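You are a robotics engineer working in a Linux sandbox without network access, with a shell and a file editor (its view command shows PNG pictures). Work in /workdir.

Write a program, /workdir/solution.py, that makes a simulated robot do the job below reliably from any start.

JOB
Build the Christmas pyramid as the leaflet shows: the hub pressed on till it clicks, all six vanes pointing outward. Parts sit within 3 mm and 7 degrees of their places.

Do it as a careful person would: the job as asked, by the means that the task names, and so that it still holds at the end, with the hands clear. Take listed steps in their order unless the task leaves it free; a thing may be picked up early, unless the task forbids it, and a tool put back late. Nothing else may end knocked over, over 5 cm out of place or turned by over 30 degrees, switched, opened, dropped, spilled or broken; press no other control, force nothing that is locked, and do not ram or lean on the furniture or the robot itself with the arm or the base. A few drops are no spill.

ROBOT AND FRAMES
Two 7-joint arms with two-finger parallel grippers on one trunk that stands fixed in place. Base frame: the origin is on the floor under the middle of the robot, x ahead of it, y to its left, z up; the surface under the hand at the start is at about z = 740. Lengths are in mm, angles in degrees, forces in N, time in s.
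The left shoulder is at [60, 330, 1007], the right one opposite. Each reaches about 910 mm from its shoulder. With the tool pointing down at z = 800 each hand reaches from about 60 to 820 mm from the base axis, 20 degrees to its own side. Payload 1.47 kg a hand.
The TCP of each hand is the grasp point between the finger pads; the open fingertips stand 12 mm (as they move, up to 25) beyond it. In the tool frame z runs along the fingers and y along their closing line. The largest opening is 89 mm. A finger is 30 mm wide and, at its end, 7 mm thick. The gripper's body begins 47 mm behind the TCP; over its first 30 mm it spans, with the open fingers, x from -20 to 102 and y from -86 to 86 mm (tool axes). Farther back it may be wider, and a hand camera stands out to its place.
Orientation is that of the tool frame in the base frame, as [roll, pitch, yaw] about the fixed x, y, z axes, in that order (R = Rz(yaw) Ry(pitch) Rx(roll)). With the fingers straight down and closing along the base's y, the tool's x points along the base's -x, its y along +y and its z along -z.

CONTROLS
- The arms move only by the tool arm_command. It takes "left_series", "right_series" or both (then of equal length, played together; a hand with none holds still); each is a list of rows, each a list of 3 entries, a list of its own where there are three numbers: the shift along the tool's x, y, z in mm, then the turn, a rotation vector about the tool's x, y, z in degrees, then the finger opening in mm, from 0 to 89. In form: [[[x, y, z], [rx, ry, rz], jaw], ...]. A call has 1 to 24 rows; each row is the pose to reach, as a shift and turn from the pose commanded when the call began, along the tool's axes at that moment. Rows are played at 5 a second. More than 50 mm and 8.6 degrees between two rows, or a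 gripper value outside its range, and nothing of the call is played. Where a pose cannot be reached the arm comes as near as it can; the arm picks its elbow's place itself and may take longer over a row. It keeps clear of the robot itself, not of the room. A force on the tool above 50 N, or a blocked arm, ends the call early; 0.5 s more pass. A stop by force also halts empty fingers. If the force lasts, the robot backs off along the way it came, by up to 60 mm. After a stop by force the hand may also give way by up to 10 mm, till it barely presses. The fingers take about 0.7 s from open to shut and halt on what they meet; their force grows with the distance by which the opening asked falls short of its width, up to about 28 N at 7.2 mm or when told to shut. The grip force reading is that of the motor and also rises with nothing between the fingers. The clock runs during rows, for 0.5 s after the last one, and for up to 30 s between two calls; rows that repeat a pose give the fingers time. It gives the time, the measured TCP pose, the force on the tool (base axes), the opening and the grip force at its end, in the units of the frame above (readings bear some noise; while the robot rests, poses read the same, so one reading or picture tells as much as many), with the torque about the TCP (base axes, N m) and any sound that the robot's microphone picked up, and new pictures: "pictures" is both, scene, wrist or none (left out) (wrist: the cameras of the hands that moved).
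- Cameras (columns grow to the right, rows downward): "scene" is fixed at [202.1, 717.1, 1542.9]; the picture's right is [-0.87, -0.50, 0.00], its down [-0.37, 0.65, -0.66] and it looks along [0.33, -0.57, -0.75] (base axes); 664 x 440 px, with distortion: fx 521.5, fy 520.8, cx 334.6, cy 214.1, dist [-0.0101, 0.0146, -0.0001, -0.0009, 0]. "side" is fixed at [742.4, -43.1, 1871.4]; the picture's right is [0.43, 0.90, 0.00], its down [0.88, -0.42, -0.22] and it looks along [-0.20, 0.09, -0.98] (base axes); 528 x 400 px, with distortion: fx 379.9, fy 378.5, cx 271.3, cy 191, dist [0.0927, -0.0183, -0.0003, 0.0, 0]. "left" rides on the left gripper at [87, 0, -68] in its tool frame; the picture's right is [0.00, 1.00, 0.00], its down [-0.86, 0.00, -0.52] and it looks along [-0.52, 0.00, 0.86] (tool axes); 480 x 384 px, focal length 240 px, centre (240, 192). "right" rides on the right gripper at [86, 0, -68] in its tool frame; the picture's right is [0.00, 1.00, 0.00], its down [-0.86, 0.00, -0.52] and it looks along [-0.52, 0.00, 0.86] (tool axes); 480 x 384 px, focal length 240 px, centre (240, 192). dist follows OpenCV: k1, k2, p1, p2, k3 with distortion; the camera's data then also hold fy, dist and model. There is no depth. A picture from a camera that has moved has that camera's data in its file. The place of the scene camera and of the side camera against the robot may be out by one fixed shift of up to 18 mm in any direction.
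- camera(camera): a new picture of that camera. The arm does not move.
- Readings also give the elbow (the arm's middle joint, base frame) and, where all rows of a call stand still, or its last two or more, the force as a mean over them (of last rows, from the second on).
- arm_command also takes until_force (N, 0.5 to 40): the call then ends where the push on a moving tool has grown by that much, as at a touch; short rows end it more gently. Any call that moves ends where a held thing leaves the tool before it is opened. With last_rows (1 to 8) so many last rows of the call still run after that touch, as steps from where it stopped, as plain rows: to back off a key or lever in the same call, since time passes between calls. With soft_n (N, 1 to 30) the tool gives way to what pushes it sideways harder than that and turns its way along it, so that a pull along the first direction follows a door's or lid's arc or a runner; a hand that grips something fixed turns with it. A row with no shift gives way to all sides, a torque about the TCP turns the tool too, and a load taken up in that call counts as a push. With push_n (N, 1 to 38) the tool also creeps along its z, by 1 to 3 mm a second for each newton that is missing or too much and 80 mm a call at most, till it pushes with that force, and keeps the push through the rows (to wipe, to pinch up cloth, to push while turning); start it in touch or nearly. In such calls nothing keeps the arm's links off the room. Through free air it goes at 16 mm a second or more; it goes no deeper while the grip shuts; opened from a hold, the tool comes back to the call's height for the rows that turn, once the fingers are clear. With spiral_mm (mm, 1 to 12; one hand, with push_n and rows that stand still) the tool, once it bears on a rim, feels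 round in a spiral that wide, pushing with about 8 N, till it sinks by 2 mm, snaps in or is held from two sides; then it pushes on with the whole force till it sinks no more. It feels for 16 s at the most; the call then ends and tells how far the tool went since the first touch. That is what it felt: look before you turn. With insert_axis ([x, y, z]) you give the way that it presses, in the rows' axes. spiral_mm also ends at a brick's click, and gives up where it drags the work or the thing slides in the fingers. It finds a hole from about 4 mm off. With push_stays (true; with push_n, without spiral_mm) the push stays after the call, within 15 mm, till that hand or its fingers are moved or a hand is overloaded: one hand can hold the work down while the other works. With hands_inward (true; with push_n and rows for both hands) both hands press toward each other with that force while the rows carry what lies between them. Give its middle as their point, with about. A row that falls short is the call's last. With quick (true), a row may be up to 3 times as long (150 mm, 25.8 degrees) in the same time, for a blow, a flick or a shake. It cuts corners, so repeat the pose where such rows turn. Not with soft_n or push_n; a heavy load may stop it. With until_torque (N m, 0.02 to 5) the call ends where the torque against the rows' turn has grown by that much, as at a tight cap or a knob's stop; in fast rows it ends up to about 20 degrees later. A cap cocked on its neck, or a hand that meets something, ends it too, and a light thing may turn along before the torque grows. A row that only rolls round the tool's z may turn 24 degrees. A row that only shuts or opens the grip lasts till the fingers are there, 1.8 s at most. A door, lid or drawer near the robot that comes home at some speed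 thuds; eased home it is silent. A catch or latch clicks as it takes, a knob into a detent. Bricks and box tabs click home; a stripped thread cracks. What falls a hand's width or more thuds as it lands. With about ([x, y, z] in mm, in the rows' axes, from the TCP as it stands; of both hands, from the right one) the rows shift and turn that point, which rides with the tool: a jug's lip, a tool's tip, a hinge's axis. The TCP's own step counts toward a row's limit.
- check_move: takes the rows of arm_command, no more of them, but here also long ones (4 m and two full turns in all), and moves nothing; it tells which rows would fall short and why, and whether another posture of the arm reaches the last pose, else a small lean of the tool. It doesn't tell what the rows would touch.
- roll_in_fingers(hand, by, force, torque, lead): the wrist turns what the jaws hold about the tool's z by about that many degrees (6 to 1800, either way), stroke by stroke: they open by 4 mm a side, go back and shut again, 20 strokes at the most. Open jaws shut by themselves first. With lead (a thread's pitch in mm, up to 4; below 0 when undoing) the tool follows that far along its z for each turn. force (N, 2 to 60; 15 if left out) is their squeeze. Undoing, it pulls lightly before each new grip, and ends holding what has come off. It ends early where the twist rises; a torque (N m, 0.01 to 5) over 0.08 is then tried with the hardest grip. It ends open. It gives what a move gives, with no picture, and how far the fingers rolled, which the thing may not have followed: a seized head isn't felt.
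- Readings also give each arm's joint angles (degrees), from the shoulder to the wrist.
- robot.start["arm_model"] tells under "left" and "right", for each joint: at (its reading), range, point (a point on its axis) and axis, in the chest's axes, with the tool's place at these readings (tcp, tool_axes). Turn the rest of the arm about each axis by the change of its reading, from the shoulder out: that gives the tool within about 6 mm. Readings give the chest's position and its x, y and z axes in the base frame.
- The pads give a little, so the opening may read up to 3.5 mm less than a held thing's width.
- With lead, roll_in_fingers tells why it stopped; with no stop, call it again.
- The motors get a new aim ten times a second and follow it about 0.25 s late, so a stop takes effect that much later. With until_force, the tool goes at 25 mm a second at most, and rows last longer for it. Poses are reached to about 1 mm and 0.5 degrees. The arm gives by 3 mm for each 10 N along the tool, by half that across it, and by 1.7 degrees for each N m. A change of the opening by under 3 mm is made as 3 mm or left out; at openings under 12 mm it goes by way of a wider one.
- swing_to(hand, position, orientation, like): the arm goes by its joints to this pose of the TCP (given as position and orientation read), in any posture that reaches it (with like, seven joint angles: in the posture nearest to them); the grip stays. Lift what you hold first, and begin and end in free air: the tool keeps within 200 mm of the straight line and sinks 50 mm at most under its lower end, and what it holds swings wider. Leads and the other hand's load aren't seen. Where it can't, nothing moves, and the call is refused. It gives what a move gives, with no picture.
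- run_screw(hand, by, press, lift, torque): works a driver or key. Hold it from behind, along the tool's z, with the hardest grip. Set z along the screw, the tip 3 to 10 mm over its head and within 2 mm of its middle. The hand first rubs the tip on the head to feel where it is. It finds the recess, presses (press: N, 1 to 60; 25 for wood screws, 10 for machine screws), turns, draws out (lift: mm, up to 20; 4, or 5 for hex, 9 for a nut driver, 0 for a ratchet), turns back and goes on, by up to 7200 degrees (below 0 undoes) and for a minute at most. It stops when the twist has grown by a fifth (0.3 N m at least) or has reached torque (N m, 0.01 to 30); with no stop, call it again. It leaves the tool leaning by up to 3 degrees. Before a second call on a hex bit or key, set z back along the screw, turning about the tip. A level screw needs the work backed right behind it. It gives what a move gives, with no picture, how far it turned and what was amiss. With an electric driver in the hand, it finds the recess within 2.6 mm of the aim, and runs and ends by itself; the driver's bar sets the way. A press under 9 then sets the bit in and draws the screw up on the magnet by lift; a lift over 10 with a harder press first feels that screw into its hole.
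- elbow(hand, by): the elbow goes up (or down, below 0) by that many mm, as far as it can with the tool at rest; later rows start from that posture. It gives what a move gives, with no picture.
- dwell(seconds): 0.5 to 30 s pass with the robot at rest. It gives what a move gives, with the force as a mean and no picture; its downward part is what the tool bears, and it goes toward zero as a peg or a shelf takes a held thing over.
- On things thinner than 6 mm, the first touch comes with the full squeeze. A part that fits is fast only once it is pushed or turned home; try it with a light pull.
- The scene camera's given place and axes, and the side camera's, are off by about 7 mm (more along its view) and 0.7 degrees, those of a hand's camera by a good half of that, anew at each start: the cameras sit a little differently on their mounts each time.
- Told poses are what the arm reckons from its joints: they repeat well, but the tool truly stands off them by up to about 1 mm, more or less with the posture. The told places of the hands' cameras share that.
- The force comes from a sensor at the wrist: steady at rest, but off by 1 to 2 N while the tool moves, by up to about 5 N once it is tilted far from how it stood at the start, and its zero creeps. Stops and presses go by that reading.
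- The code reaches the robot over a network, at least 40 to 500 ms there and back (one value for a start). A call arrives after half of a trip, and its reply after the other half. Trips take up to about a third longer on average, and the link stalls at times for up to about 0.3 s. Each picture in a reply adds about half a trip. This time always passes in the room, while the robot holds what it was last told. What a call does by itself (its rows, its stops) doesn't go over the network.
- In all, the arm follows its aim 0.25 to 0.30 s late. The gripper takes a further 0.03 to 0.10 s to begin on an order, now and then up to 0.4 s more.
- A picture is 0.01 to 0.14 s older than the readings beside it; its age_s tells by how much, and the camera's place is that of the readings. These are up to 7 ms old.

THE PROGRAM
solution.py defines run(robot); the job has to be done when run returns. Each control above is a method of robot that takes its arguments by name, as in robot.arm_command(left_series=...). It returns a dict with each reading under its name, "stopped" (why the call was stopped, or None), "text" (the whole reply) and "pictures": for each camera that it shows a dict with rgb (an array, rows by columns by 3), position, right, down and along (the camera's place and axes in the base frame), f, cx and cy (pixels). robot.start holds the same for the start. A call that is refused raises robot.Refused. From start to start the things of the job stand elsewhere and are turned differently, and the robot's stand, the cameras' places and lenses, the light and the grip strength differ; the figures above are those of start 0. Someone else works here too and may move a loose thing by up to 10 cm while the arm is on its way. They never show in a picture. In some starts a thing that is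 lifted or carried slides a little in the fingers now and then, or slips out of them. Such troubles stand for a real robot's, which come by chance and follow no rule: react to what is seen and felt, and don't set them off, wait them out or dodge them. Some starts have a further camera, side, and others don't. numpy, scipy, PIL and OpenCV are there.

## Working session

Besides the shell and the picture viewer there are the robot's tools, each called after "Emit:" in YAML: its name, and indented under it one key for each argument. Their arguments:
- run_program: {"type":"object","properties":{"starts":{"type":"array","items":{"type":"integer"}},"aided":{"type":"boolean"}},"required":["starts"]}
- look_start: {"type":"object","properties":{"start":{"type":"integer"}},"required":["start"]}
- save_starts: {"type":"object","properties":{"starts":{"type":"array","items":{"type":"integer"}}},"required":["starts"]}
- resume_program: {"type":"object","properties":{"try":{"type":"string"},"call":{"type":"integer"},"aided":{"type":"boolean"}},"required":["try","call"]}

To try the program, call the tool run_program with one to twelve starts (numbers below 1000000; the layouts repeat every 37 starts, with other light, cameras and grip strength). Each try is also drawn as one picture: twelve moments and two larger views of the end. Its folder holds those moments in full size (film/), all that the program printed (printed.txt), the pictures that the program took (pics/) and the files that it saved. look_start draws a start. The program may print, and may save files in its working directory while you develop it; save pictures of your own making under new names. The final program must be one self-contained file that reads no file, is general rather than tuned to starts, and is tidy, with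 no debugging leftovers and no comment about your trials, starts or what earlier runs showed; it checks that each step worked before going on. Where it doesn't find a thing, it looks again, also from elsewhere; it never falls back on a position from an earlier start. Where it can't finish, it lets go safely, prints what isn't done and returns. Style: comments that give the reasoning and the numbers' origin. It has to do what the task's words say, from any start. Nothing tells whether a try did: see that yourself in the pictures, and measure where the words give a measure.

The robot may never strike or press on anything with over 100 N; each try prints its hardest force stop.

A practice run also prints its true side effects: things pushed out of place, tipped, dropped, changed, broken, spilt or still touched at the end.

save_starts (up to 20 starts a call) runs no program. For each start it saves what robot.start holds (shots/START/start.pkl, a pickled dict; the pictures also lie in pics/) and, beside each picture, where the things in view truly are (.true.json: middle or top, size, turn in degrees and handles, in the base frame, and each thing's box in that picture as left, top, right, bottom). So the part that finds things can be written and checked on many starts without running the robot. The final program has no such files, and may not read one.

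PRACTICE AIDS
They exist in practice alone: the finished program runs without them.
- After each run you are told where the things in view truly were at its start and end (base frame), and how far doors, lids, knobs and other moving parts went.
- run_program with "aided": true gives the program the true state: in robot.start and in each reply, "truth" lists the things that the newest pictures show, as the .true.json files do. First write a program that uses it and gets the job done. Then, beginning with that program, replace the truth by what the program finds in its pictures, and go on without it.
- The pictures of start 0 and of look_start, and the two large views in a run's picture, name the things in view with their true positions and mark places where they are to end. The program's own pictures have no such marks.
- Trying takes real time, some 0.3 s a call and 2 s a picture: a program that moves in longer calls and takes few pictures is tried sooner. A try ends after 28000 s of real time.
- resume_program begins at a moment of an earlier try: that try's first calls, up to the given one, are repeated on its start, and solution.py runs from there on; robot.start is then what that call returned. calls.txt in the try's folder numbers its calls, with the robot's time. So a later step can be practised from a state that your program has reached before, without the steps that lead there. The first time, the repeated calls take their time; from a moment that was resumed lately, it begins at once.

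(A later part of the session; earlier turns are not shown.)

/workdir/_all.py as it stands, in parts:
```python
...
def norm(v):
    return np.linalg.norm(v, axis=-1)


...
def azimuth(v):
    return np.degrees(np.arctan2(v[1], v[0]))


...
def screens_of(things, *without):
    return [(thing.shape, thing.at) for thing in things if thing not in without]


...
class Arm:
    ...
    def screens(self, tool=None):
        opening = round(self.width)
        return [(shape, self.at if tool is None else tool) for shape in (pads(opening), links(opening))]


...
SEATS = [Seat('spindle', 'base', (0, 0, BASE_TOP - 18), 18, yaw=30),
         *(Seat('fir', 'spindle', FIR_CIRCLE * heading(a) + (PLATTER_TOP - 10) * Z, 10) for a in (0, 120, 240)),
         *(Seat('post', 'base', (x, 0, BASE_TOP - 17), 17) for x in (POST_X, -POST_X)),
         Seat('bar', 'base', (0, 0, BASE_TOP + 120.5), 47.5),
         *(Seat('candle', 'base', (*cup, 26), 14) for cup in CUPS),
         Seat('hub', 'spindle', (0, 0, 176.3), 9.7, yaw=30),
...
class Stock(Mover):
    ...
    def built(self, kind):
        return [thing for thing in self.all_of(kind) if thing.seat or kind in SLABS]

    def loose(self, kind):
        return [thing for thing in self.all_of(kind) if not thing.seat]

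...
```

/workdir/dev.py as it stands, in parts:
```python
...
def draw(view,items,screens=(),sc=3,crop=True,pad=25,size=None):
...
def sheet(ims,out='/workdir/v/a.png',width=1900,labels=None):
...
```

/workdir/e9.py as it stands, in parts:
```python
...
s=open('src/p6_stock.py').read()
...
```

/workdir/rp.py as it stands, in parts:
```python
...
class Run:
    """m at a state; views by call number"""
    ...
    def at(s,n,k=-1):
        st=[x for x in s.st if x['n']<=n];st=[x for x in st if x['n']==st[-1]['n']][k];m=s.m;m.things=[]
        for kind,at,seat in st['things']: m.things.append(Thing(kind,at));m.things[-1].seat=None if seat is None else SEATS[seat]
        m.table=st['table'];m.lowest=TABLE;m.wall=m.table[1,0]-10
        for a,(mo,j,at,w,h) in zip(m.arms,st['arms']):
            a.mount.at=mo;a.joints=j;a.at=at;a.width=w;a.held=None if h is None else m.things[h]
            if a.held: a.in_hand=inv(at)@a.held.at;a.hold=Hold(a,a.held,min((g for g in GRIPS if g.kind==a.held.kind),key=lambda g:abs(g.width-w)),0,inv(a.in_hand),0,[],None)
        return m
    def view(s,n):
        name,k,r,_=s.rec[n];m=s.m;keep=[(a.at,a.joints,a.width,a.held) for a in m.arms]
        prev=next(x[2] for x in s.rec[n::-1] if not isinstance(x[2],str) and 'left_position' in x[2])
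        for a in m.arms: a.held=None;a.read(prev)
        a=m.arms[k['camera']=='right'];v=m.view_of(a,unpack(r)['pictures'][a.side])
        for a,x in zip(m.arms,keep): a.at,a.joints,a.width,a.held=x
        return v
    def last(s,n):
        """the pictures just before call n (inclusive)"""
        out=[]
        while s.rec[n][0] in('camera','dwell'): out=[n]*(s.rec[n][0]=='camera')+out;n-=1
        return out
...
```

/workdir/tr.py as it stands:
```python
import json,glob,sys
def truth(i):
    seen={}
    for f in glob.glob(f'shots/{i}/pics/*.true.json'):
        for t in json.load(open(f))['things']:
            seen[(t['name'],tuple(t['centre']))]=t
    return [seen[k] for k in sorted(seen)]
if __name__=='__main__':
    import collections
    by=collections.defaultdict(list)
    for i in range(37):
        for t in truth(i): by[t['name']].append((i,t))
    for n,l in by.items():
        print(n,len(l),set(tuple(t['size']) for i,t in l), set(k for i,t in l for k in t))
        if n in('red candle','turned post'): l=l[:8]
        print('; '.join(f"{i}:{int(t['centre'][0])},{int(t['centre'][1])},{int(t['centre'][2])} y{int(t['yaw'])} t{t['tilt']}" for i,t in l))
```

Emit:
run_program:
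  starts: [159,170,171,172,173,174,176,177,178,179,180,181]

```text
start 159: the program ran to its end; ended at 1090 s after 531 calls; force stops 0; side effects: none; picture: runs/031_start159/film.png
truly, at the start (base frame, mm): pyramid base middle [530.0, 46.0, 760.0], turned -90.0 degrees; platter spindle middle [579.0, 449.0, 833.0], turned -36.0 degrees; little fir middle [396.0, 185.0, 770.0], turned 3.0 degrees; little fir middle [307.0, 379.0, 770.0], turned -14.0 degrees; little fir middle [279.0, 299.0, 751.0], turned -95.0 degrees; turned post middle [485.0, 335.0, 822.0], turned -98.0 degrees; turned post middle [477.0, 276.0, 822.0], turned -98.0 degrees; red bridge bar middle [329.0, 10.0, 748.0], turned 80.0 degrees; red candle middle [384.0, 409.0, 781.0], turned -98.0 degrees; red candle middle [376.0, 350.0, 781.0], turned -98.0 degrees; red candle middle [368.0, 290.0, 781.0], turned -98.0 degrees; red candle middle [439.0, 402.0, 781.0], turned -98.0 degrees; wooden vane middle [428.0, -109.0, 759.0], turned 36.0 degrees; wooden vane middle [605.0, 192.0, 749.0], turned 4.0 degrees; wooden vane middle [618.0, -95.0, 749.0], turned -30.0 degrees; wooden vane middle [353.0, -340.0, 749.0], turned -54.0 degrees
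truly, at the end (base frame, mm): pyramid base middle [530.0, 46.0, 760.0], turned -90.0 degrees; platter spindle middle [530.0, 46.0, 839.0], turned -33.0 degrees; little fir middle [563.0, 45.0, 801.0], turned 67.0 degrees; little fir middle [515.0, 75.0, 801.0], turned -127.0 degrees; little fir middle [573.0, -87.0, 757.0], turned -134.0 degrees; turned post middle [485.0, 335.0, 822.0], turned -98.0 degrees; turned post middle [477.0, 276.0, 822.0], turned -98.0 degrees; red bridge bar middle [329.0, 10.0, 748.0], turned 80.0 degrees; red candle middle [384.0, 409.0, 781.0], turned -98.0 degrees; red candle middle [376.0, 350.0, 781.0], turned -98.0 degrees; red candle middle [368.0, 290.0, 781.0], turned -98.0 degrees; red candle middle [439.0, 402.0, 781.0], turned -98.0 degrees; wooden vane middle [428.0, -109.0, 759.0], turned 36.0 degrees; wooden vane middle [605.0, 192.0, 749.0], turned 4.0 degrees; wooden vane middle [618.0, -95.0, 749.0], turned -30.0 degrees; wooden vane middle [353.0, -340.0, 749.0], turned -54.0 degrees
Trying again: the fir is not in its seat.
Trying again: the fir cannot be gripped where it seems to lie.
Trying again: the fir cannot be gripped where it seems to lie.
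Trying again: the fir cannot be gripped where it seems to lie.
Trying again: the fir cannot be gripped where it seems to lie.
Trying again: the fir cannot be gripped where it seems to lie.
Trying again: the fir cannot be gripped where it seems to lie.
Trying again: the fir cannot be gripped where it seems to lie.
Trying again: the fir cannot be gripped where it seems to lie.
Trying again: the fir cannot be gripped where it seems to lie.
Trying again: the fir cannot be gripped where it seems to lie.
Trying again: the fir cannot be gripped where it seems to lie.
Trying again: the fir cannot be gripped where it seems to lie.
Trying again: the fir cannot be gripped where it seems to lie.
Trying again: the fir cannot be gripped where it seems to lie.
Trying again: the fir cannot be gripped where it seems to lie.
Trying again: the fir cannot be gripped where it seems to lie.
Trying again: the fir cannot be gripped where it seems to lie.
Trying again: the fir cannot be gripped where it seems to lie.
Trying again: the fir cannot be gripped where it seems to lie.
Trying again: the fir cannot be gripped where it seems to lie.
Trying again: the fir cannot be gripped where it seems to lie.
Not done: fir, post, bar, candle, hub, vane

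start 170: the program ran to its end; ended at 2097 s after 1079 calls; force stops 0; side effects: none; picture: runs/031_start170/film.png
truly, at the start (base frame, mm): pyramid base middle [491.0, -101.0, 760.0], turned 140.0 degrees; platter spindle middle [546.0, 166.0, 838.0], turned -92.0 degrees; little fir middle [271.0, 209.0, 770.0], turned 22.0 degrees; little fir middle [224.0, -66.0, 770.0], turned -60.0 degrees; little fir middle [394.0, 351.0, 770.0], turned 9.0 degrees; turned post middle [459.0, 169.0, 822.0], turned -92.0 degrees; turned post middle [457.0, 109.0, 822.0], turned -92.0 degrees; red bridge bar middle [311.0, -47.0, 748.0], turned -100.0 degrees; red candle middle [351.0, 232.0, 781.0], turned -92.0 degrees; red candle middle [349.0, 172.0, 781.0], turned -92.0 degrees; red candle middle [347.0, 112.0, 781.0], turned -92.0 degrees; red candle middle [406.0, 230.0, 781.0], turned -92.0 degrees; wooden vane middle [703.0, -366.0, 749.0], turned -29.0 degrees; wooden vane middle [266.0, -384.0, 749.0], turned -51.0 degrees; wooden vane middle [533.0, -307.0, 768.0], turned -90.0 degrees; wooden vane middle [403.0, -437.0, 768.0], turned -90.0 degrees
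truly, at the end (base frame, mm): pyramid base middle [491.0, -101.0, 760.0], turned 140.0 degrees; platter spindle middle [491.0, -101.0, 839.0], turned 19.0 degrees; little fir middle [459.0, -95.0, 801.0], turned -10.0 degrees; little fir middle [512.0, -76.0, 801.0], turned 36.0 degrees; little fir middle [502.0, -132.0, 801.0], turned 77.0 degrees; turned post middle [434.0, -54.0, 824.0], turned -77.0 degrees; turned post middle [548.0, -148.0, 824.0], turned -100.0 degrees; red bridge bar middle [491.0, -101.0, 892.0], turned 140.0 degrees; red candle middle [401.0, -109.0, 802.0], turned 164.0 degrees; red candle middle [499.0, -191.0, 802.0], turned 150.0 degrees; red candle middle [581.0, -92.0, 802.0], turned -90.0 degrees; red candle middle [483.0, -11.0, 802.0], turned 4.0 degrees; wooden vane middle [507.0, -42.0, 956.0], turned 75.0 degrees; wooden vane middle [448.0, -57.0, 956.0], turned 135.0 degrees; wooden vane middle [550.0, -86.0, 956.0], turned 15.0 degrees; wooden vane middle [534.0, -144.0, 956.0], turned -45.0 degrees
Trying again: the vane could not be brought to a seat as it was held.
The pyramid is built.

start 171: the program ran to its end; ended at 1715 s after 1127 calls; force stops 0; side effects: none; picture: runs/031_start171/film.png
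truly, at the start (base frame, mm): pyramid base middle [650.0, -80.0, 760.0], turned 73.0 degrees; platter spindle middle [571.0, 362.0, 833.0], turned 148.0 degrees; little fir middle [392.0, 120.0, 770.0], turned 125.0 degrees; little fir middle [430.0, 326.0, 770.0], turned -98.0 degrees; little fir middle [681.0, 292.0, 751.0], turned 175.0 degrees; turned post middle [573.0, 160.0, 822.0], turned -90.0 degrees; turned post middle [573.0, 100.0, 822.0], turned -90.0 degrees; red bridge bar middle [416.0, -42.0, 748.0], turned 106.0 degrees; red candle middle [463.0, 220.0, 781.0], turned -90.0 degrees; red candle middle [463.0, 160.0, 781.0], turned -90.0 degrees; red candle middle [463.0, 100.0, 781.0], turned -90.0 degrees; red candle middle [518.0, 220.0, 781.0], turned -90.0 degrees; wooden vane middle [683.0, -228.0, 749.0], turned -6.0 degrees; wooden vane middle [460.0, -370.0, 749.0], turned -141.0 degrees; wooden vane middle [628.0, -505.0, 760.0], turned 118.0 degrees; wooden vane middle [802.0, -517.0, 749.0], turned -71.0 degrees
truly, at the end (base frame, mm): pyramid base middle [636.0, -78.0, 760.0], turned 66.0 degrees; platter spindle middle [636.0, -78.0, 839.0], turned -54.0 degrees; little fir middle [666.0, -91.0, 801.0], turned 40.0 degrees; little fir middle [632.0, -46.0, 801.0], turned 173.0 degrees; little fir middle [610.0, -97.0, 801.0], turned 89.0 degrees; turned post middle [606.0, -146.0, 824.0], turned -113.0 degrees; turned post middle [666.0, -11.0, 824.0], turned -124.0 degrees; red bridge bar middle [636.0, -78.0, 892.0], turned 66.0 degrees; red candle middle [720.0, -45.0, 802.0], turned -65.0 degrees; red candle middle [603.0, 6.0, 802.0], turned 47.0 degrees; red candle middle [551.0, -111.0, 802.0], turned -66.0 degrees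; red candle middle [669.0, -162.0, 802.0], turned -61.0 degrees; wooden vane middle [575.0, -84.0, 956.0], turned -174.0 degrees; wooden vane middle [661.0, -22.0, 956.0], turned 66.0 degrees; wooden vane middle [697.0, -72.0, 956.0], turned 6.0 degrees; wooden vane middle [611.0, -134.0, 956.0], turned -114.0 degrees
The pyramid is built.

start 172: the program ran to its end; ended at 1665 s after 1090 calls; force stops 0; side effects: none; picture: runs/031_start172/film.png
truly, at the start (base frame, mm): pyramid base middle [608.0, 7.0, 760.0], turned -179.0 degrees; platter spindle middle [482.0, 400.0, 833.0], turned -77.0 degrees; little fir middle [455.0, 33.0, 770.0], turned 127.0 degrees; little fir middle [689.0, 217.0, 770.0], turned 72.0 degrees; little fir middle [463.0, -20.0, 770.0], turned -96.0 degrees; turned post middle [523.0, 210.0, 822.0], turned -90.0 degrees; turned post middle [523.0, 150.0, 822.0], turned -90.0 degrees; red bridge bar middle [356.0, -45.0, 748.0], turned -97.0 degrees; red candle middle [413.0, 270.0, 781.0], turned -90.0 degrees; red candle middle [413.0, 210.0, 781.0], turned -90.0 degrees; red candle middle [413.0, 150.0, 781.0], turned -90.0 degrees; red candle middle [468.0, 270.0, 781.0], turned -90.0 degrees; wooden vane middle [428.0, -482.0, 749.0], turned -104.0 degrees; wooden vane middle [614.0, -168.0, 749.0], turned -170.0 degrees; wooden vane middle [746.0, -421.0, 749.0], turned -166.0 degrees; wooden vane middle [408.0, -112.0, 749.0], turned 78.0 degrees
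truly, at the end (base frame, mm): pyramid base middle [608.0, 7.0, 760.0], turned -179.0 degrees; platter spindle middle [608.0, 7.0, 839.0], turned 122.0 degrees; little fir middle [636.0, 24.0, 801.0], turned 170.0 degrees; little fir middle [579.0, 22.0, 801.0], turned -18.0 degrees; little fir middle [609.0, -26.0, 801.0], turned -107.0 degrees; turned post middle [534.0, 5.0, 824.0], turned -110.0 degrees; turned post middle [682.0, 8.0, 824.0], turned 16.0 degrees; red bridge bar middle [608.0, 7.0, 892.0], turned -179.0 degrees; red candle middle [543.0, 69.0, 802.0], turned 58.0 degrees; red candle middle [545.0, -59.0, 802.0], turned -131.0 degrees; red candle middle [673.0, -56.0, 802.0], turned 161.0 degrees; red candle middle [670.0, 72.0, 802.0], turned 31.0 degrees; wooden vane middle [548.0, 5.0, 956.0], turned -179.0 degrees; wooden vane middle [577.0, 59.0, 956.0], turned 121.0 degrees; wooden vane middle [638.0, 60.0, 956.0], turned 61.0 degrees; wooden vane middle [641.0, -45.0, 956.0], turned -59.0 degrees
Trying again: the bar has slipped out of the fingers.
The pyramid is built.

start 173: the program ran to its end; ended at 1672 s after 1094 calls; force stops 0; side effects: none; picture: runs/031_start173/film.png
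truly, at the start (base frame, mm): pyramid base middle [451.0, -70.0, 760.0], turned 13.0 degrees; platter spindle middle [680.0, 169.0, 825.0], turned -115.0 degrees; little fir middle [263.0, 114.0, 770.0], turned 11.0 degrees; little fir middle [629.0, -52.0, 770.0], turned 123.0 degrees; little fir middle [288.0, 207.0, 751.0], turned -88.0 degrees; turned post middle [480.0, 150.0, 822.0], turned -90.0 degrees; turned post middle [481.0, 90.0, 822.0], turned -90.0 degrees; red bridge bar middle [286.0, -88.0, 748.0], turned 96.0 degrees; red candle middle [370.0, 209.0, 781.0], turned -90.0 degrees; red candle middle [370.0, 149.0, 781.0], turned -90.0 degrees; red candle middle [371.0, 89.0, 781.0], turned -90.0 degrees; red candle middle [425.0, 210.0, 781.0], turned -90.0 degrees; wooden vane middle [406.0, -239.0, 749.0], turned 146.0 degrees; wooden vane middle [643.0, -552.0, 761.0], turned 119.0 degrees; wooden vane middle [342.0, -325.0, 749.0], turned 1.0 degrees; wooden vane middle [351.0, -437.0, 749.0], turned -5.0 degrees
truly, at the end (base frame, mm): pyramid base middle [451.0, -70.0, 760.0], turned 13.0 degrees; platter spindle middle [451.0, -70.0, 839.0], turned 132.0 degrees; little fir middle [475.0, -48.0, 801.0], turned -15.0 degrees; little fir middle [458.0, -102.0, 801.0], turned -115.0 degrees; little fir middle [420.0, -60.0, 801.0], turned 131.0 degrees; turned post middle [524.0, -54.0, 824.0], turned -109.0 degrees; turned post middle [379.0, -86.0, 824.0], turned -118.0 degrees; red bridge bar middle [451.0, -71.0, 892.0], turned -167.0 degrees; red candle middle [375.0, -21.0, 802.0], turned -2.0 degrees; red candle middle [403.0, -147.0, 802.0], turned -114.0 degrees; red candle middle [528.0, -119.0, 802.0], turned 164.0 degrees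; red candle middle [500.0, 6.0, 802.0], turned 1.0 degrees; wooden vane middle [412.0, -23.0, 956.0], turned 130.0 degrees; wooden vane middle [511.0, -60.0, 956.0], turned 10.0 degrees; wooden vane middle [490.0, -117.0, 956.0], turned -50.0 degrees; wooden vane middle [430.0, -128.0, 956.0], turned -110.0 degrees
The pyramid is built.

start 174: the program ran to its end; ended at 1727 s after 1104 calls; force stops 0; side effects: none; picture: runs/031_start174/film.png
truly, at the start (base frame, mm): pyramid base middle [673.0, 0.0, 760.0], turned 175.0 degrees; platter spindle middle [649.0, 238.0, 838.0], turned -84.0 degrees; little fir middle [373.0, 48.0, 770.0], turned 167.0 degrees; little fir middle [470.0, 50.0, 770.0], turned 6.0 degrees; little fir middle [417.0, 360.0, 751.0], turned 8.0 degrees; turned post middle [563.0, 229.0, 822.0], turned -84.0 degrees; turned post middle [570.0, 169.0, 822.0], turned -84.0 degrees; red bridge bar middle [440.0, -99.0, 748.0], turned -120.0 degrees; red candle middle [447.0, 276.0, 781.0], turned -84.0 degrees; red candle middle [454.0, 217.0, 781.0], turned -84.0 degrees; red candle middle [460.0, 157.0, 781.0], turned -84.0 degrees; red candle middle [502.0, 282.0, 781.0], turned -84.0 degrees; wooden vane middle [725.0, -187.0, 749.0], turned -91.0 degrees; wooden vane middle [438.0, -235.0, 749.0], turned 5.0 degrees; wooden vane middle [520.0, -38.0, 749.0], turned 84.0 degrees; wooden vane middle [774.0, -430.0, 749.0], turned -141.0 degrees
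truly, at the end (base frame, mm): pyramid base middle [673.0, 0.0, 760.0], turned 175.0 degrees; platter spindle middle [673.0, 0.0, 839.0], turned 172.0 degrees; little fir middle [678.0, 32.0, 801.0], turned -87.0 degrees; little fir middle [699.0, -20.0, 801.0], turned -98.0 degrees; little fir middle [643.0, -13.0, 801.0], turned -168.0 degrees; turned post middle [747.0, -7.0, 824.0], turned 159.0 degrees; turned post middle [600.0, 7.0, 824.0], turned -105.0 degrees; red bridge bar middle [674.0, 0.0, 892.0], turned 174.0 degrees; red candle middle [604.0, -58.0, 802.0], turned 14.0 degrees; red candle middle [616.0, 70.0, 802.0], turned 111.0 degrees; red candle middle [731.0, -70.0, 802.0], turned -167.0 degrees; red candle middle [743.0, 58.0, 802.0], turned 121.0 degrees; wooden vane middle [637.0, -50.0, 956.0], turned -126.0 degrees; wooden vane middle [649.0, 56.0, 956.0], turned 114.0 degrees; wooden vane middle [709.0, 49.0, 956.0], turned 54.0 degrees; wooden vane middle [613.0, 7.0, 956.0], turned 174.0 degrees
The pyramid is built.

start 176: the program ran to its end; ended at 1761 s after 1089 calls; force stops 0; side effects: none; picture: runs/031_start176/film.png
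truly, at the start (base frame, mm): pyramid base middle [693.0, -92.0, 760.0], turned -2.0 degrees; platter spindle middle [735.0, 365.0, 833.0], turned 135.0 degrees; little fir middle [828.0, -16.0, 770.0], turned -24.0 degrees; little fir middle [642.0, 35.0, 770.0], turned 109.0 degrees; little fir middle [585.0, 87.0, 770.0], turned -58.0 degrees; turned post middle [669.0, 254.0, 822.0], turned -101.0 degrees; turned post middle [657.0, 195.0, 822.0], turned -101.0 degrees; red bridge bar middle [520.0, -69.0, 748.0], turned -92.0 degrees; red candle middle [573.0, 334.0, 781.0], turned -101.0 degrees; red candle middle [561.0, 275.0, 781.0], turned -101.0 degrees; red candle middle [549.0, 217.0, 781.0], turned -101.0 degrees; red candle middle [626.0, 324.0, 781.0], turned -101.0 degrees; wooden vane middle [494.0, -288.0, 749.0], turned 163.0 degrees; wooden vane middle [880.0, -299.0, 749.0], turned 106.0 degrees; wooden vane middle [827.0, -149.0, 749.0], turned 77.0 degrees; wooden vane middle [644.0, -404.0, 768.0], turned -87.0 degrees
truly, at the end (base frame, mm): pyramid base middle [693.0, -92.0, 760.0], turned -2.0 degrees; platter spindle middle [693.0, -92.0, 839.0], turned 119.0 degrees; little fir middle [665.0, -75.0, 801.0], turned -22.0 degrees; little fir middle [722.0, -76.0, 801.0], turned 47.0 degrees; little fir middle [692.0, -125.0, 801.0], turned -84.0 degrees; turned post middle [619.0, -89.0, 824.0], turned -139.0 degrees; turned post middle [767.0, -94.0, 824.0], turned 179.0 degrees; red bridge bar middle [694.0, -92.0, 892.0], turned -2.0 degrees; red candle middle [627.0, -154.0, 802.0], turned 47.0 degrees; red candle middle [759.0, -30.0, 802.0], turned -9.0 degrees; red candle middle [755.0, -158.0, 802.0], turned -64.0 degrees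; red candle middle [631.0, -26.0, 802.0], turned -144.0 degrees; wooden vane middle [661.0, -144.0, 956.0], turned -122.0 degrees; wooden vane middle [632.0, -90.0, 956.0], turned 178.0 degrees; wooden vane middle [664.0, -38.0, 956.0], turned 118.0 degrees; wooden vane middle [726.0, -40.0, 956.0], turned 58.0 degrees
The pyramid is built.

start 177: the program ran to its end; ended at 1740 s after 1114 calls; force stops 0; side effects: none; picture: runs/031_start177/film.png
truly, at the start (base frame, mm): pyramid base middle [584.0, 59.0, 760.0], turned 178.0 degrees; platter spindle middle [657.0, 344.0, 833.0], turned 99.0 degrees; little fir middle [330.0, 200.0, 770.0], turned -122.0 degrees; little fir middle [729.0, 85.0, 770.0], turned -124.0 degrees; little fir middle [475.0, 406.0, 751.0], turned -33.0 degrees; turned post middle [514.0, 270.0, 822.0], turned -91.0 degrees; turned post middle [512.0, 210.0, 822.0], turned -91.0 degrees; red bridge bar middle [390.0, 69.0, 748.0], turned 67.0 degrees; red candle middle [405.0, 332.0, 781.0], turned -91.0 degrees; red candle middle [404.0, 272.0, 781.0], turned -91.0 degrees; red candle middle [402.0, 213.0, 781.0], turned -91.0 degrees; red candle middle [460.0, 331.0, 781.0], turned -91.0 degrees; wooden vane middle [666.0, -143.0, 749.0], turned -32.0 degrees; wooden vane middle [799.0, -249.0, 749.0], turned 46.0 degrees; wooden vane middle [405.0, -367.0, 749.0], turned -140.0 degrees; wooden vane middle [370.0, -197.0, 749.0], turned -126.0 degrees
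truly, at the end (base frame, mm): pyramid base middle [584.0, 59.0, 760.0], turned 178.0 degrees; platter spindle middle [584.0, 59.0, 839.0], turned 119.0 degrees; little fir middle [583.0, 26.0, 801.0], turned 144.0 degrees; little fir middle [613.0, 75.0, 801.0], turned 123.0 degrees; little fir middle [556.0, 76.0, 801.0], turned 4.0 degrees; turned post middle [510.0, 61.0, 824.0], turned -121.0 degrees; turned post middle [658.0, 57.0, 824.0], turned -130.0 degrees; red bridge bar middle [584.0, 59.0, 892.0], turned 178.0 degrees; red candle middle [518.0, -3.0, 802.0], turned -118.0 degrees; red candle middle [522.0, 125.0, 802.0], turned -22.0 degrees; red candle middle [646.0, -7.0, 802.0], turned 179.0 degrees; red candle middle [650.0, 121.0, 802.0], turned -54.0 degrees; wooden vane middle [553.0, 112.0, 956.0], turned 121.0 degrees; wooden vane middle [615.0, 7.0, 956.0], turned -59.0 degrees; wooden vane middle [522.0, 58.0, 956.0], turned -179.0 degrees; wooden vane middle [555.0, 5.0, 956.0], turned -119.0 degrees
Trying again: the left arm was stopped on its way: stopped (left hand): the held thing left the tool; the commanded pose is now the measured one.
The pyramid is built.

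start 178: the program ran to its end; ended at 1906 s after 1094 calls; force stops 0; side effects: none; picture: runs/031_start178/film.png
truly, at the start (base frame, mm): pyramid base middle [641.0, 0.0, 760.0], turned -61.0 degrees; platter spindle middle [738.0, 427.0, 825.0], turned 49.0 degrees; little fir middle [405.0, 292.0, 770.0], turned -31.0 degrees; little fir middle [552.0, 417.0, 770.0], turned 177.0 degrees; little fir middle [433.0, 94.0, 770.0], turned 141.0 degrees; turned post middle [598.0, 262.0, 822.0], turned -83.0 degrees; turned post middle [605.0, 202.0, 822.0], turned -83.0 degrees; red bridge bar middle [434.0, -27.0, 748.0], turned -115.0 degrees; red candle middle [481.0, 308.0, 781.0], turned -83.0 degrees; red candle middle [489.0, 248.0, 781.0], turned -83.0 degrees; red candle middle [496.0, 189.0, 781.0], turned -83.0 degrees; red candle middle [536.0, 315.0, 781.0], turned -83.0 degrees; wooden vane middle [447.0, -362.0, 749.0], turned -155.0 degrees; wooden vane middle [745.0, -186.0, 749.0], turned 96.0 degrees; wooden vane middle [810.0, -289.0, 749.0], turned 124.0 degrees; wooden vane middle [657.0, -438.0, 750.0], turned -13.0 degrees
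truly, at the end (base frame, mm): pyramid base middle [641.0, 0.0, 760.0], turned -61.0 degrees; platter spindle middle [641.0, 0.0, 839.0], turned -3.0 degrees; little fir middle [640.0, -33.0, 801.0], turned -56.0 degrees; little fir middle [614.0, 18.0, 801.0], turned -103.0 degrees; little fir middle [671.0, 15.0, 801.0], turned -174.0 degrees; turned post middle [606.0, 65.0, 824.0], turned -108.0 degrees; turned post middle [677.0, -65.0, 824.0], turned -102.0 degrees; red bridge bar middle [642.0, 0.0, 892.0], turned -61.0 degrees; red candle middle [554.0, 25.0, 802.0], turned -147.0 degrees; red candle middle [616.0, -87.0, 802.0], turned 112.0 degrees; red candle middle [728.0, -26.0, 802.0], turned 0.0 degrees; red candle middle [667.0, 86.0, 802.0], turned -69.0 degrees; wooden vane middle [615.0, 55.0, 956.0], turned 116.0 degrees; wooden vane middle [581.0, 5.0, 956.0], turned 176.0 degrees; wooden vane middle [608.0, -51.0, 956.0], turned -124.0 degrees; wooden vane middle [669.0, -55.0, 956.0], turned -64.0 degrees
Trying again: the hub is not where it was.
Trying again: the vane has slipped out of the fingers.
The pyramid is built.

start 179: the program ran to its end; ended at 1846 s after 1127 calls; force stops 0; side effects: none; picture: runs/031_start179/film.png
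truly, at the start (base frame, mm): pyramid base middle [684.0, -17.0, 760.0], turned -109.0 degrees; platter spindle middle [794.0, 255.0, 833.0], turned 169.0 degrees; little fir middle [558.0, 364.0, 770.0], turned 157.0 degrees; little fir middle [605.0, 355.0, 770.0], turned 152.0 degrees; little fir middle [422.0, 193.0, 751.0], turned 86.0 degrees; turned post middle [623.0, 210.0, 822.0], turned -90.0 degrees; turned post middle [623.0, 150.0, 822.0], turned -90.0 degrees; red bridge bar middle [500.0, -7.0, 748.0], turned 109.0 degrees; red candle middle [513.0, 270.0, 781.0], turned -90.0 degrees; red candle middle [513.0, 210.0, 781.0], turned -90.0 degrees; red candle middle [513.0, 150.0, 781.0], turned -90.0 degrees; red candle middle [568.0, 270.0, 781.0], turned -90.0 degrees; wooden vane middle [740.0, -227.0, 760.0], turned -97.0 degrees; wooden vane middle [668.0, -257.0, 768.0], turned -90.0 degrees; wooden vane middle [503.0, -439.0, 749.0], turned -48.0 degrees; wooden vane middle [469.0, -306.0, 749.0], turned -153.0 degrees
truly, at the end (base frame, mm): pyramid base middle [645.0, -25.0, 760.0], turned -114.0 degrees; platter spindle middle [645.0, -25.0, 839.0], turned -177.0 degrees; little fir middle [674.0, -39.0, 801.0], turned -157.0 degrees; little fir middle [643.0, 8.0, 801.0], turned 128.0 degrees; little fir middle [618.0, -43.0, 801.0], turned -120.0 degrees; turned post middle [674.0, 43.0, 824.0], turned 152.0 degrees; turned post middle [615.0, -93.0, 824.0], turned -157.0 degrees; red bridge bar middle [645.0, -25.0, 892.0], turned 66.0 degrees; red candle middle [561.0, -58.0, 802.0], turned -142.0 degrees; red candle middle [678.0, -109.0, 802.0], turned -91.0 degrees; red candle middle [729.0, 8.0, 802.0], turned -115.0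 degrees; red candle middle [612.0, 59.0, 802.0], turned 112.0 degrees; wooden vane middle [671.0, 30.0, 956.0], turned 64.0 degrees; wooden vane middle [706.0, -20.0, 956.0], turned 4.0 degrees; wooden vane middle [610.0, 26.0, 956.0], turned 124.0 degrees; wooden vane middle [619.0, -80.0, 956.0], turned -116.0 degrees
Trying again: the vane has slid in the fingers.
The pyramid is built.

start 180: the program ran to its end; ended at 1576 s after 1068 calls; force stops 0; side effects: none; picture: runs/031_start180/film.png
truly, at the start (base frame, mm): pyramid base middle [657.0, 31.0, 760.0], turned -177.0 degrees; platter spindle middle [726.0, 402.0, 833.0], turned -59.0 degrees; little fir middle [495.0, 140.0, 770.0], turned 118.0 degrees; little fir middle [729.0, 207.0, 770.0], turned 79.0 degrees; little fir middle [651.0, 164.0, 770.0], turned -141.0 degrees; turned post middle [589.0, 346.0, 822.0], turned -87.0 degrees; turned post middle [593.0, 286.0, 822.0], turned -87.0 degrees; red bridge bar middle [466.0, 6.0, 748.0], turned -81.0 degrees; red candle middle [476.0, 399.0, 781.0], turned -87.0 degrees; red candle middle [479.0, 339.0, 781.0], turned -87.0 degrees; red candle middle [483.0, 279.0, 781.0], turned -87.0 degrees; red candle middle [531.0, 402.0, 781.0], turned -87.0 degrees; wooden vane middle [603.0, -157.0, 768.0], turned -90.0 degrees; wooden vane middle [556.0, -363.0, 749.0], turned 88.0 degrees; wooden vane middle [769.0, -223.0, 760.0], turned 153.0 degrees; wooden vane middle [503.0, -309.0, 749.0], turned -57.0 degrees
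truly, at the end (base frame, mm): pyramid base middle [657.0, 31.0, 760.0], turned -177.0 degrees; platter spindle middle [658.0, 31.0, 839.0], turned -117.0 degrees; little fir middle [628.0, 46.0, 801.0], turned 135.0 degrees; little fir middle [659.0, -2.0, 801.0], turned 66.0 degrees; little fir middle [685.0, 49.0, 801.0], turned 73.0 degrees; turned post middle [731.0, 34.0, 824.0], turned 80.0 degrees; turned post middle [584.0, 27.0, 824.0], turned -125.0 degrees; red bridge bar middle [658.0, 31.0, 892.0], turned 3.0 degrees; red candle middle [590.0, 91.0, 802.0], turned -4.0 degrees; red candle middle [718.0, 98.0, 802.0], turned -44.0 degrees; red candle middle [725.0, -30.0, 802.0], turned -114.0 degrees; red candle middle [596.0, -36.0, 802.0], turned 74.0 degrees; wooden vane middle [719.0, 34.0, 956.0], turned 2.0 degrees; wooden vane middle [626.0, 83.0, 956.0], turned 123.0 degrees; wooden vane middle [691.0, -21.0, 956.0], turned -58.0 degrees; wooden vane middle [686.0, 85.0, 956.0], turned 63.0 degrees
The pyramid is built.

start 181: the program ran to its end; ended at 1491 s after 1022 calls; force stops 0; side effects: none; picture: runs/031_start181/film.png
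truly, at the start (base frame, mm): pyramid base middle [553.0, -64.0, 760.0], turned -84.0 degrees; platter spindle middle [429.0, 383.0, 833.0], turned -102.0 degrees; little fir middle [631.0, 364.0, 770.0], turned 93.0 degrees; little fir middle [445.0, 80.0, 770.0], turned -174.0 degrees; little fir middle [362.0, 140.0, 770.0], turned 80.0 degrees; turned post middle [558.0, 205.0, 822.0], turned -91.0 degrees; turned post middle [558.0, 145.0, 822.0], turned -91.0 degrees; red bridge bar middle [407.0, -45.0, 748.0], turned 80.0 degrees; red candle middle [449.0, 266.0, 781.0], turned -91.0 degrees; red candle middle [448.0, 206.0, 781.0], turned -91.0 degrees; red candle middle [448.0, 146.0, 781.0], turned -91.0 degrees; red candle middle [504.0, 266.0, 781.0], turned -91.0 degrees; wooden vane middle [533.0, -230.0, 760.0], turned -6.0 degrees; wooden vane middle [783.0, -258.0, 749.0], turned 99.0 degrees; wooden vane middle [703.0, -116.0, 749.0], turned 115.0 degrees; wooden vane middle [420.0, -324.0, 749.0], turned -162.0 degrees
truly, at the end (base frame, mm): pyramid base middle [553.0, -64.0, 760.0], turned -84.0 degrees; platter spindle middle [554.0, -64.0, 839.0], turned 98.0 degrees; little fir middle [541.0, -94.0, 801.0], turned 116.0 degrees; little fir middle [586.0, -60.0, 801.0], turned -176.0 degrees; little fir middle [534.0, -38.0, 801.0], turned -129.0 degrees; turned post middle [546.0, 10.0, 824.0], turned -90.0 degrees; turned post middle [561.0, -138.0, 824.0], turned -115.0 degrees; red bridge bar middle [554.0, -64.0, 892.0], turned 96.0 degrees; red candle middle [484.0, -7.0, 802.0], turned 169.0 degrees; red candle middle [611.0, 6.0, 802.0], turned -80.0 degrees; red candle middle [623.0, -122.0, 802.0], turned -28.0 degrees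; red candle middle [496.0, -134.0, 802.0], turned 127.0 degrees; wooden vane middle [603.0, -27.0, 956.0], turned 37.0 degrees; wooden vane middle [505.0, -101.0, 956.0], turned -143.0 degrees; wooden vane middle [497.0, -40.0, 956.0], turned 157.0 degrees; wooden vane middle [547.0, -3.0, 956.0], turned 97.0 degrees
The pyramid is built.
```

```bash
cd /workdir; grep -l CRASH runs/031*/log.txt; grep -H "STRAYED\|UNSLID" runs/031*/log.txt; n=$(grep -n "not in its seat" runs/031_start159/log.txt | head -1 | cut -d: -f1); sed -n "$((n-36)),$((n+40))p" runs/031_start159/log.txt | cut -c1-150
```

```text
176 seated merit 0.88 [ 0.7 -0.7 -0.2] [-0.1 -0. -0. ]
176 fir t=295 cpu 108 4.2 rw21l90t4(0.7,0.4)-rw21l90t90(0.7,3.1) [279. 299. 751.] tilt 94
183 confirm fir merit 0.81 moved 4.3
183 [0.87 0.31] [279.4 299.5 751.1] tilt 94.2
186 confirm fir merit 0.79 moved 4.3
186 [0.86 0.31] [279.2 298.9 750.2] tilt 94.1
189 reach_in short 0.4 [-0.6 -0.3 0. ]
190 pinch width 20.4 of 20.6 [-0.5 -0.4 0. ]
194 held merit 0.76 [-0.1 0. -0.2 -0. 0.1 0.2] width 20.4
194 deliver 3.4 rw21l90t4(0.0,0.0)-rw21l90t89(0.0,3.4)
197 rotor spindle 0.94 786 [1.8 0.5]
197 host [0.92] [ 0.4 -0.3 0.4 -0.1 -0.3 -1.3] eye [ 43. 244. 197.]
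205 peeks 0
209 work [0.92 0.8 ] slip [-0.3 0.1 -0. -0. 0. 0.1] h 31.6
209 line_up off [ 1.3 -1.8 13.6] [ 0. -0.3 0. ]
214 work [0.93 0.84] slip [-0.4 0.1 -0.1 -0. 0. 0. ] h 17.9
214 line_up off [ 0.2 -0.1 5.4] [ 0. 0.2 -0. ]
217 ! r touch
217 lower to -2.0 got 6.9 [-1.1 -2.2 2.3]
220 work [0.55 0.77] slip [-0. 0.1 -0.4 0. -0.3 -0.3] h 6.5
221 line_up off [ 1.6 1. -2.5] [0.1 0.7 0. ]
225 ! r touch
225 lower to -2.0 got 6.7 [-0.3 -0.4 0.8]
228 work [0.58 0.75] slip [-0.1 0. -0.3 -0. -0.4 -0.3] h 6.5
229 line_up off [ 2. -3.5 -2.2] [1.5 0.3 0. ]
233 ! r touch
233 lower to -2.0 got 6.5 [-0.2 -0.5 0.9]
236 work [0.55 0.76] slip [ 0. 0. -0.5 -0. -0.1 -0.3] h 6.3
238 ! r touch
238 lower to -4.0 got 6.4 [-0.4 -0.4 1.8]
241 work [0.53 0.76] slip [ 0.1 0. -0.3 -0. -0.9 -0.5] h 6.7
243 lower to -4.0 got 5.6 [-1. -3.2 16.8]
246 work [0.58 0.69] slip [ 1.3 0. -0.6 0. -3.1 -0.3] h 7.8
251 seated merit 0.01 [-10. -0.7 7.8] [ 2.3 -3.2 0. ]
259 rotor spindle 0.93 3609 [0.2 0.5]
259 seated merit 0.15 [-10.2 -0.6 7.6] [ 2.2 -3. -0. ]
259 MISHAP the fir is not in its seat
259 search ['fir'] [523.82 18.72 808.67]
273 refind base 0.80 3612 [0.7 0.1]
273 rotor spindle 0.91 2516 [1.3 0.6]
273 found; missing []
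273 rescue fir None False [572. -88. 757.]
273 fir t=445 cpu 143 no plan
273 MISHAP the fir cannot be gripped where it seems to lie
273 search ['fir'] [572.18 -88.14 756.65]
286 refind base 0.88 3358 [0.5 0. ]
286 rotor spindle 0.92 2419 [0.6 0.2]
286 found; missing []
286 rescue fir None False [573. -88. 758.]
286 fir t=477 cpu 159 no plan
286 MISHAP the fir cannot be gripped where it seems to lie
286 search ['fir'] [572.69 -87.67 757.54]
300 refind base 0.86 3697 [0.4 0.1]
300 rotor spindle 0.94 2671 [0.2 0.4]
300 found; missing []
300 rescue fir None False [573. -88. 757.]
300 fir t=508 cpu 176 no plan
300 MISHAP the fir cannot be gripped where it seems to lie
300 search ['fir'] [572.51 -88. 757.07]
312 refind base 0.83 3871 [1.1 0.2]
312 rotor spindle 0.92 2680 [0.8 0.3]
312 found; missing []
312 rescue fir None False [572. -88. 758.]
312 fir t=537 cpu 196 no plan
312 MISHAP the fir cannot be gripped where it seems to lie
312 search ['fir'] [572.29 -88.17 758.05]
324 refind base 0.81 3219 [0.7 0.1]
324 rotor spindle 0.89 2407 [0.2 0.5]
324 found; missing []
324 rescue fir None False [572. -88. 758.]
324 fir t=573 cpu 224 no plan
324 MISHAP the fir cannot be gripped where it seems to lie
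324 search ['fir'] [572.46 -87.84 758.01]
337 refind base 0.84 3320 [0.8 0. ]
337 rotor spindle 0.91 2529 [1.3 0.3]
337 found; missing []
337 rescue fir None False [572. -88. 757.]
```

View /workdir/runs/031_start159/film.png

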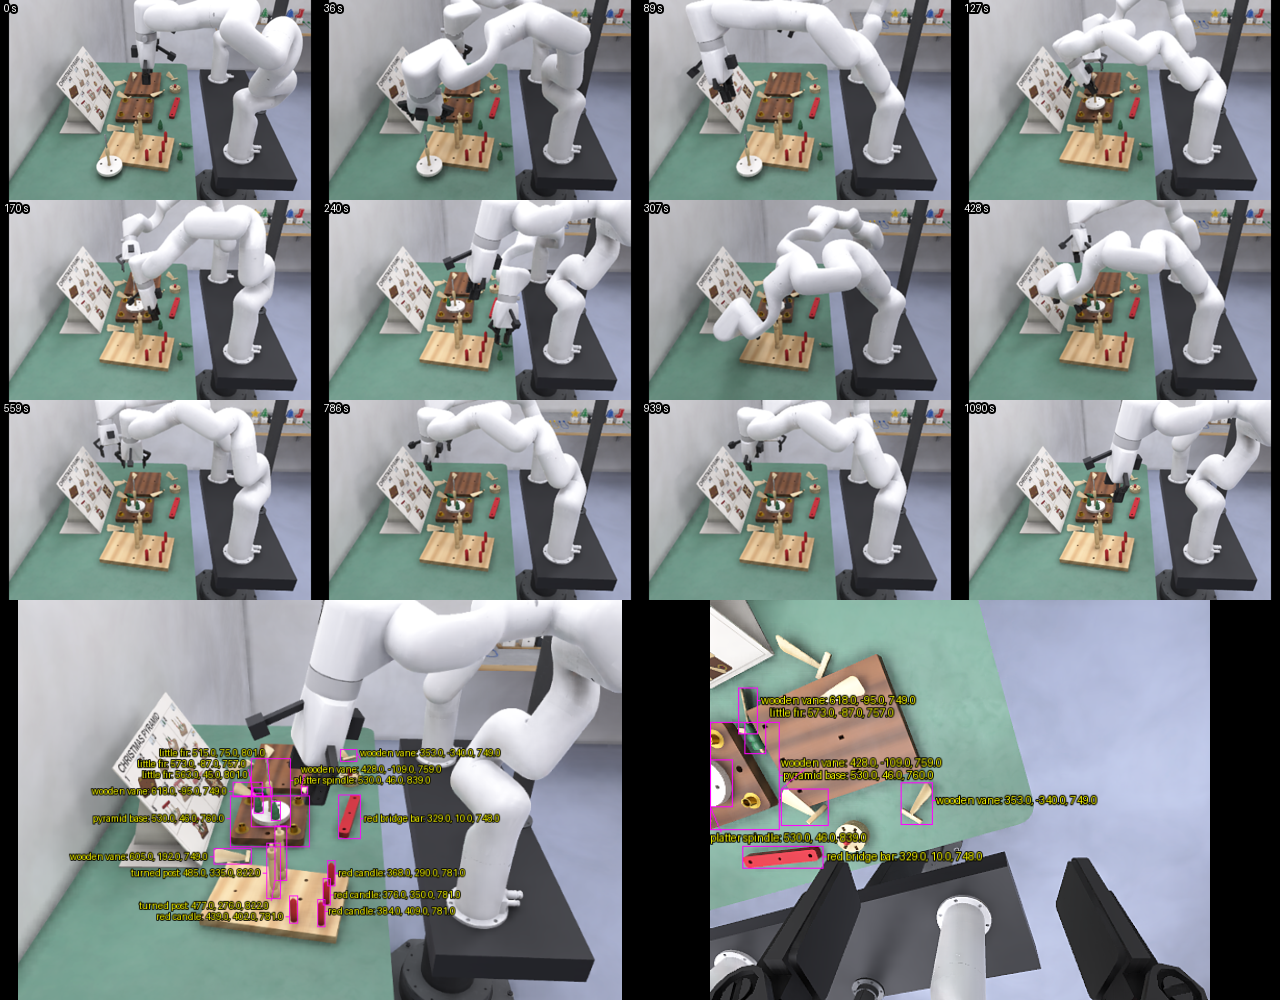

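```bash
cd /workdir && export OMP_NUM_THREADS=1 OPENBLAS_NUM_THREADS=1; cat > q39.py <<'E'
from rp import *
R=Run('031_start159');R.view(next(i for i in range(8,40) if R.rec[i][0]=='camera'))
ims=[];L=[]
for n in (209,214,220,228,236,246):
    m=R.at(n);a=next(a for a in m.arms if a.held);T=[a.held]+m.built('spindle')
    for c in R.last(n):
        v=R.view(c);im=draw(v,[(t.shape,t.at) for t in T],screens_of(m.things,*T)+a.screens(),size=310,pad=10);ims.append(im);L.append(c)
m=R.at(273);f=m.loose('fir')
for c in [i for i in range(260,274) if R.rec[i][0]=='camera']:
    v=R.view(c)
    try: ims.append(draw(v,[(t.shape,t.at) for t in f],screens_of(m.things,*f),size=310,pad=45));L.append(c)
    except Exception as e: pass
sheet(ims,labels=L)
print([(s.kind,s.depth) for s in SEATS][:5]);print(f[0].at,f[0].tilt)
for t in m.things:
    if norm((t.middle-f[0].middle)[:2])<200: print(t.kind,np.round(t.middle),round(azimuth(t.at[:3,0])))
E
python q39.py
```

```text
[('spindle', 18), ('fir', 10), ('fir', 10), ('fir', 10), ('post', 17)]Traceback (most recent call last):
  File "/workdir/q39.py", line 14, in <module>
    print([(s.kind,s.depth) for s in SEATS][:5]);print(f[0].at,f[0].tilt)
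                                                       ~^^^
IndexError: list index out of range
```

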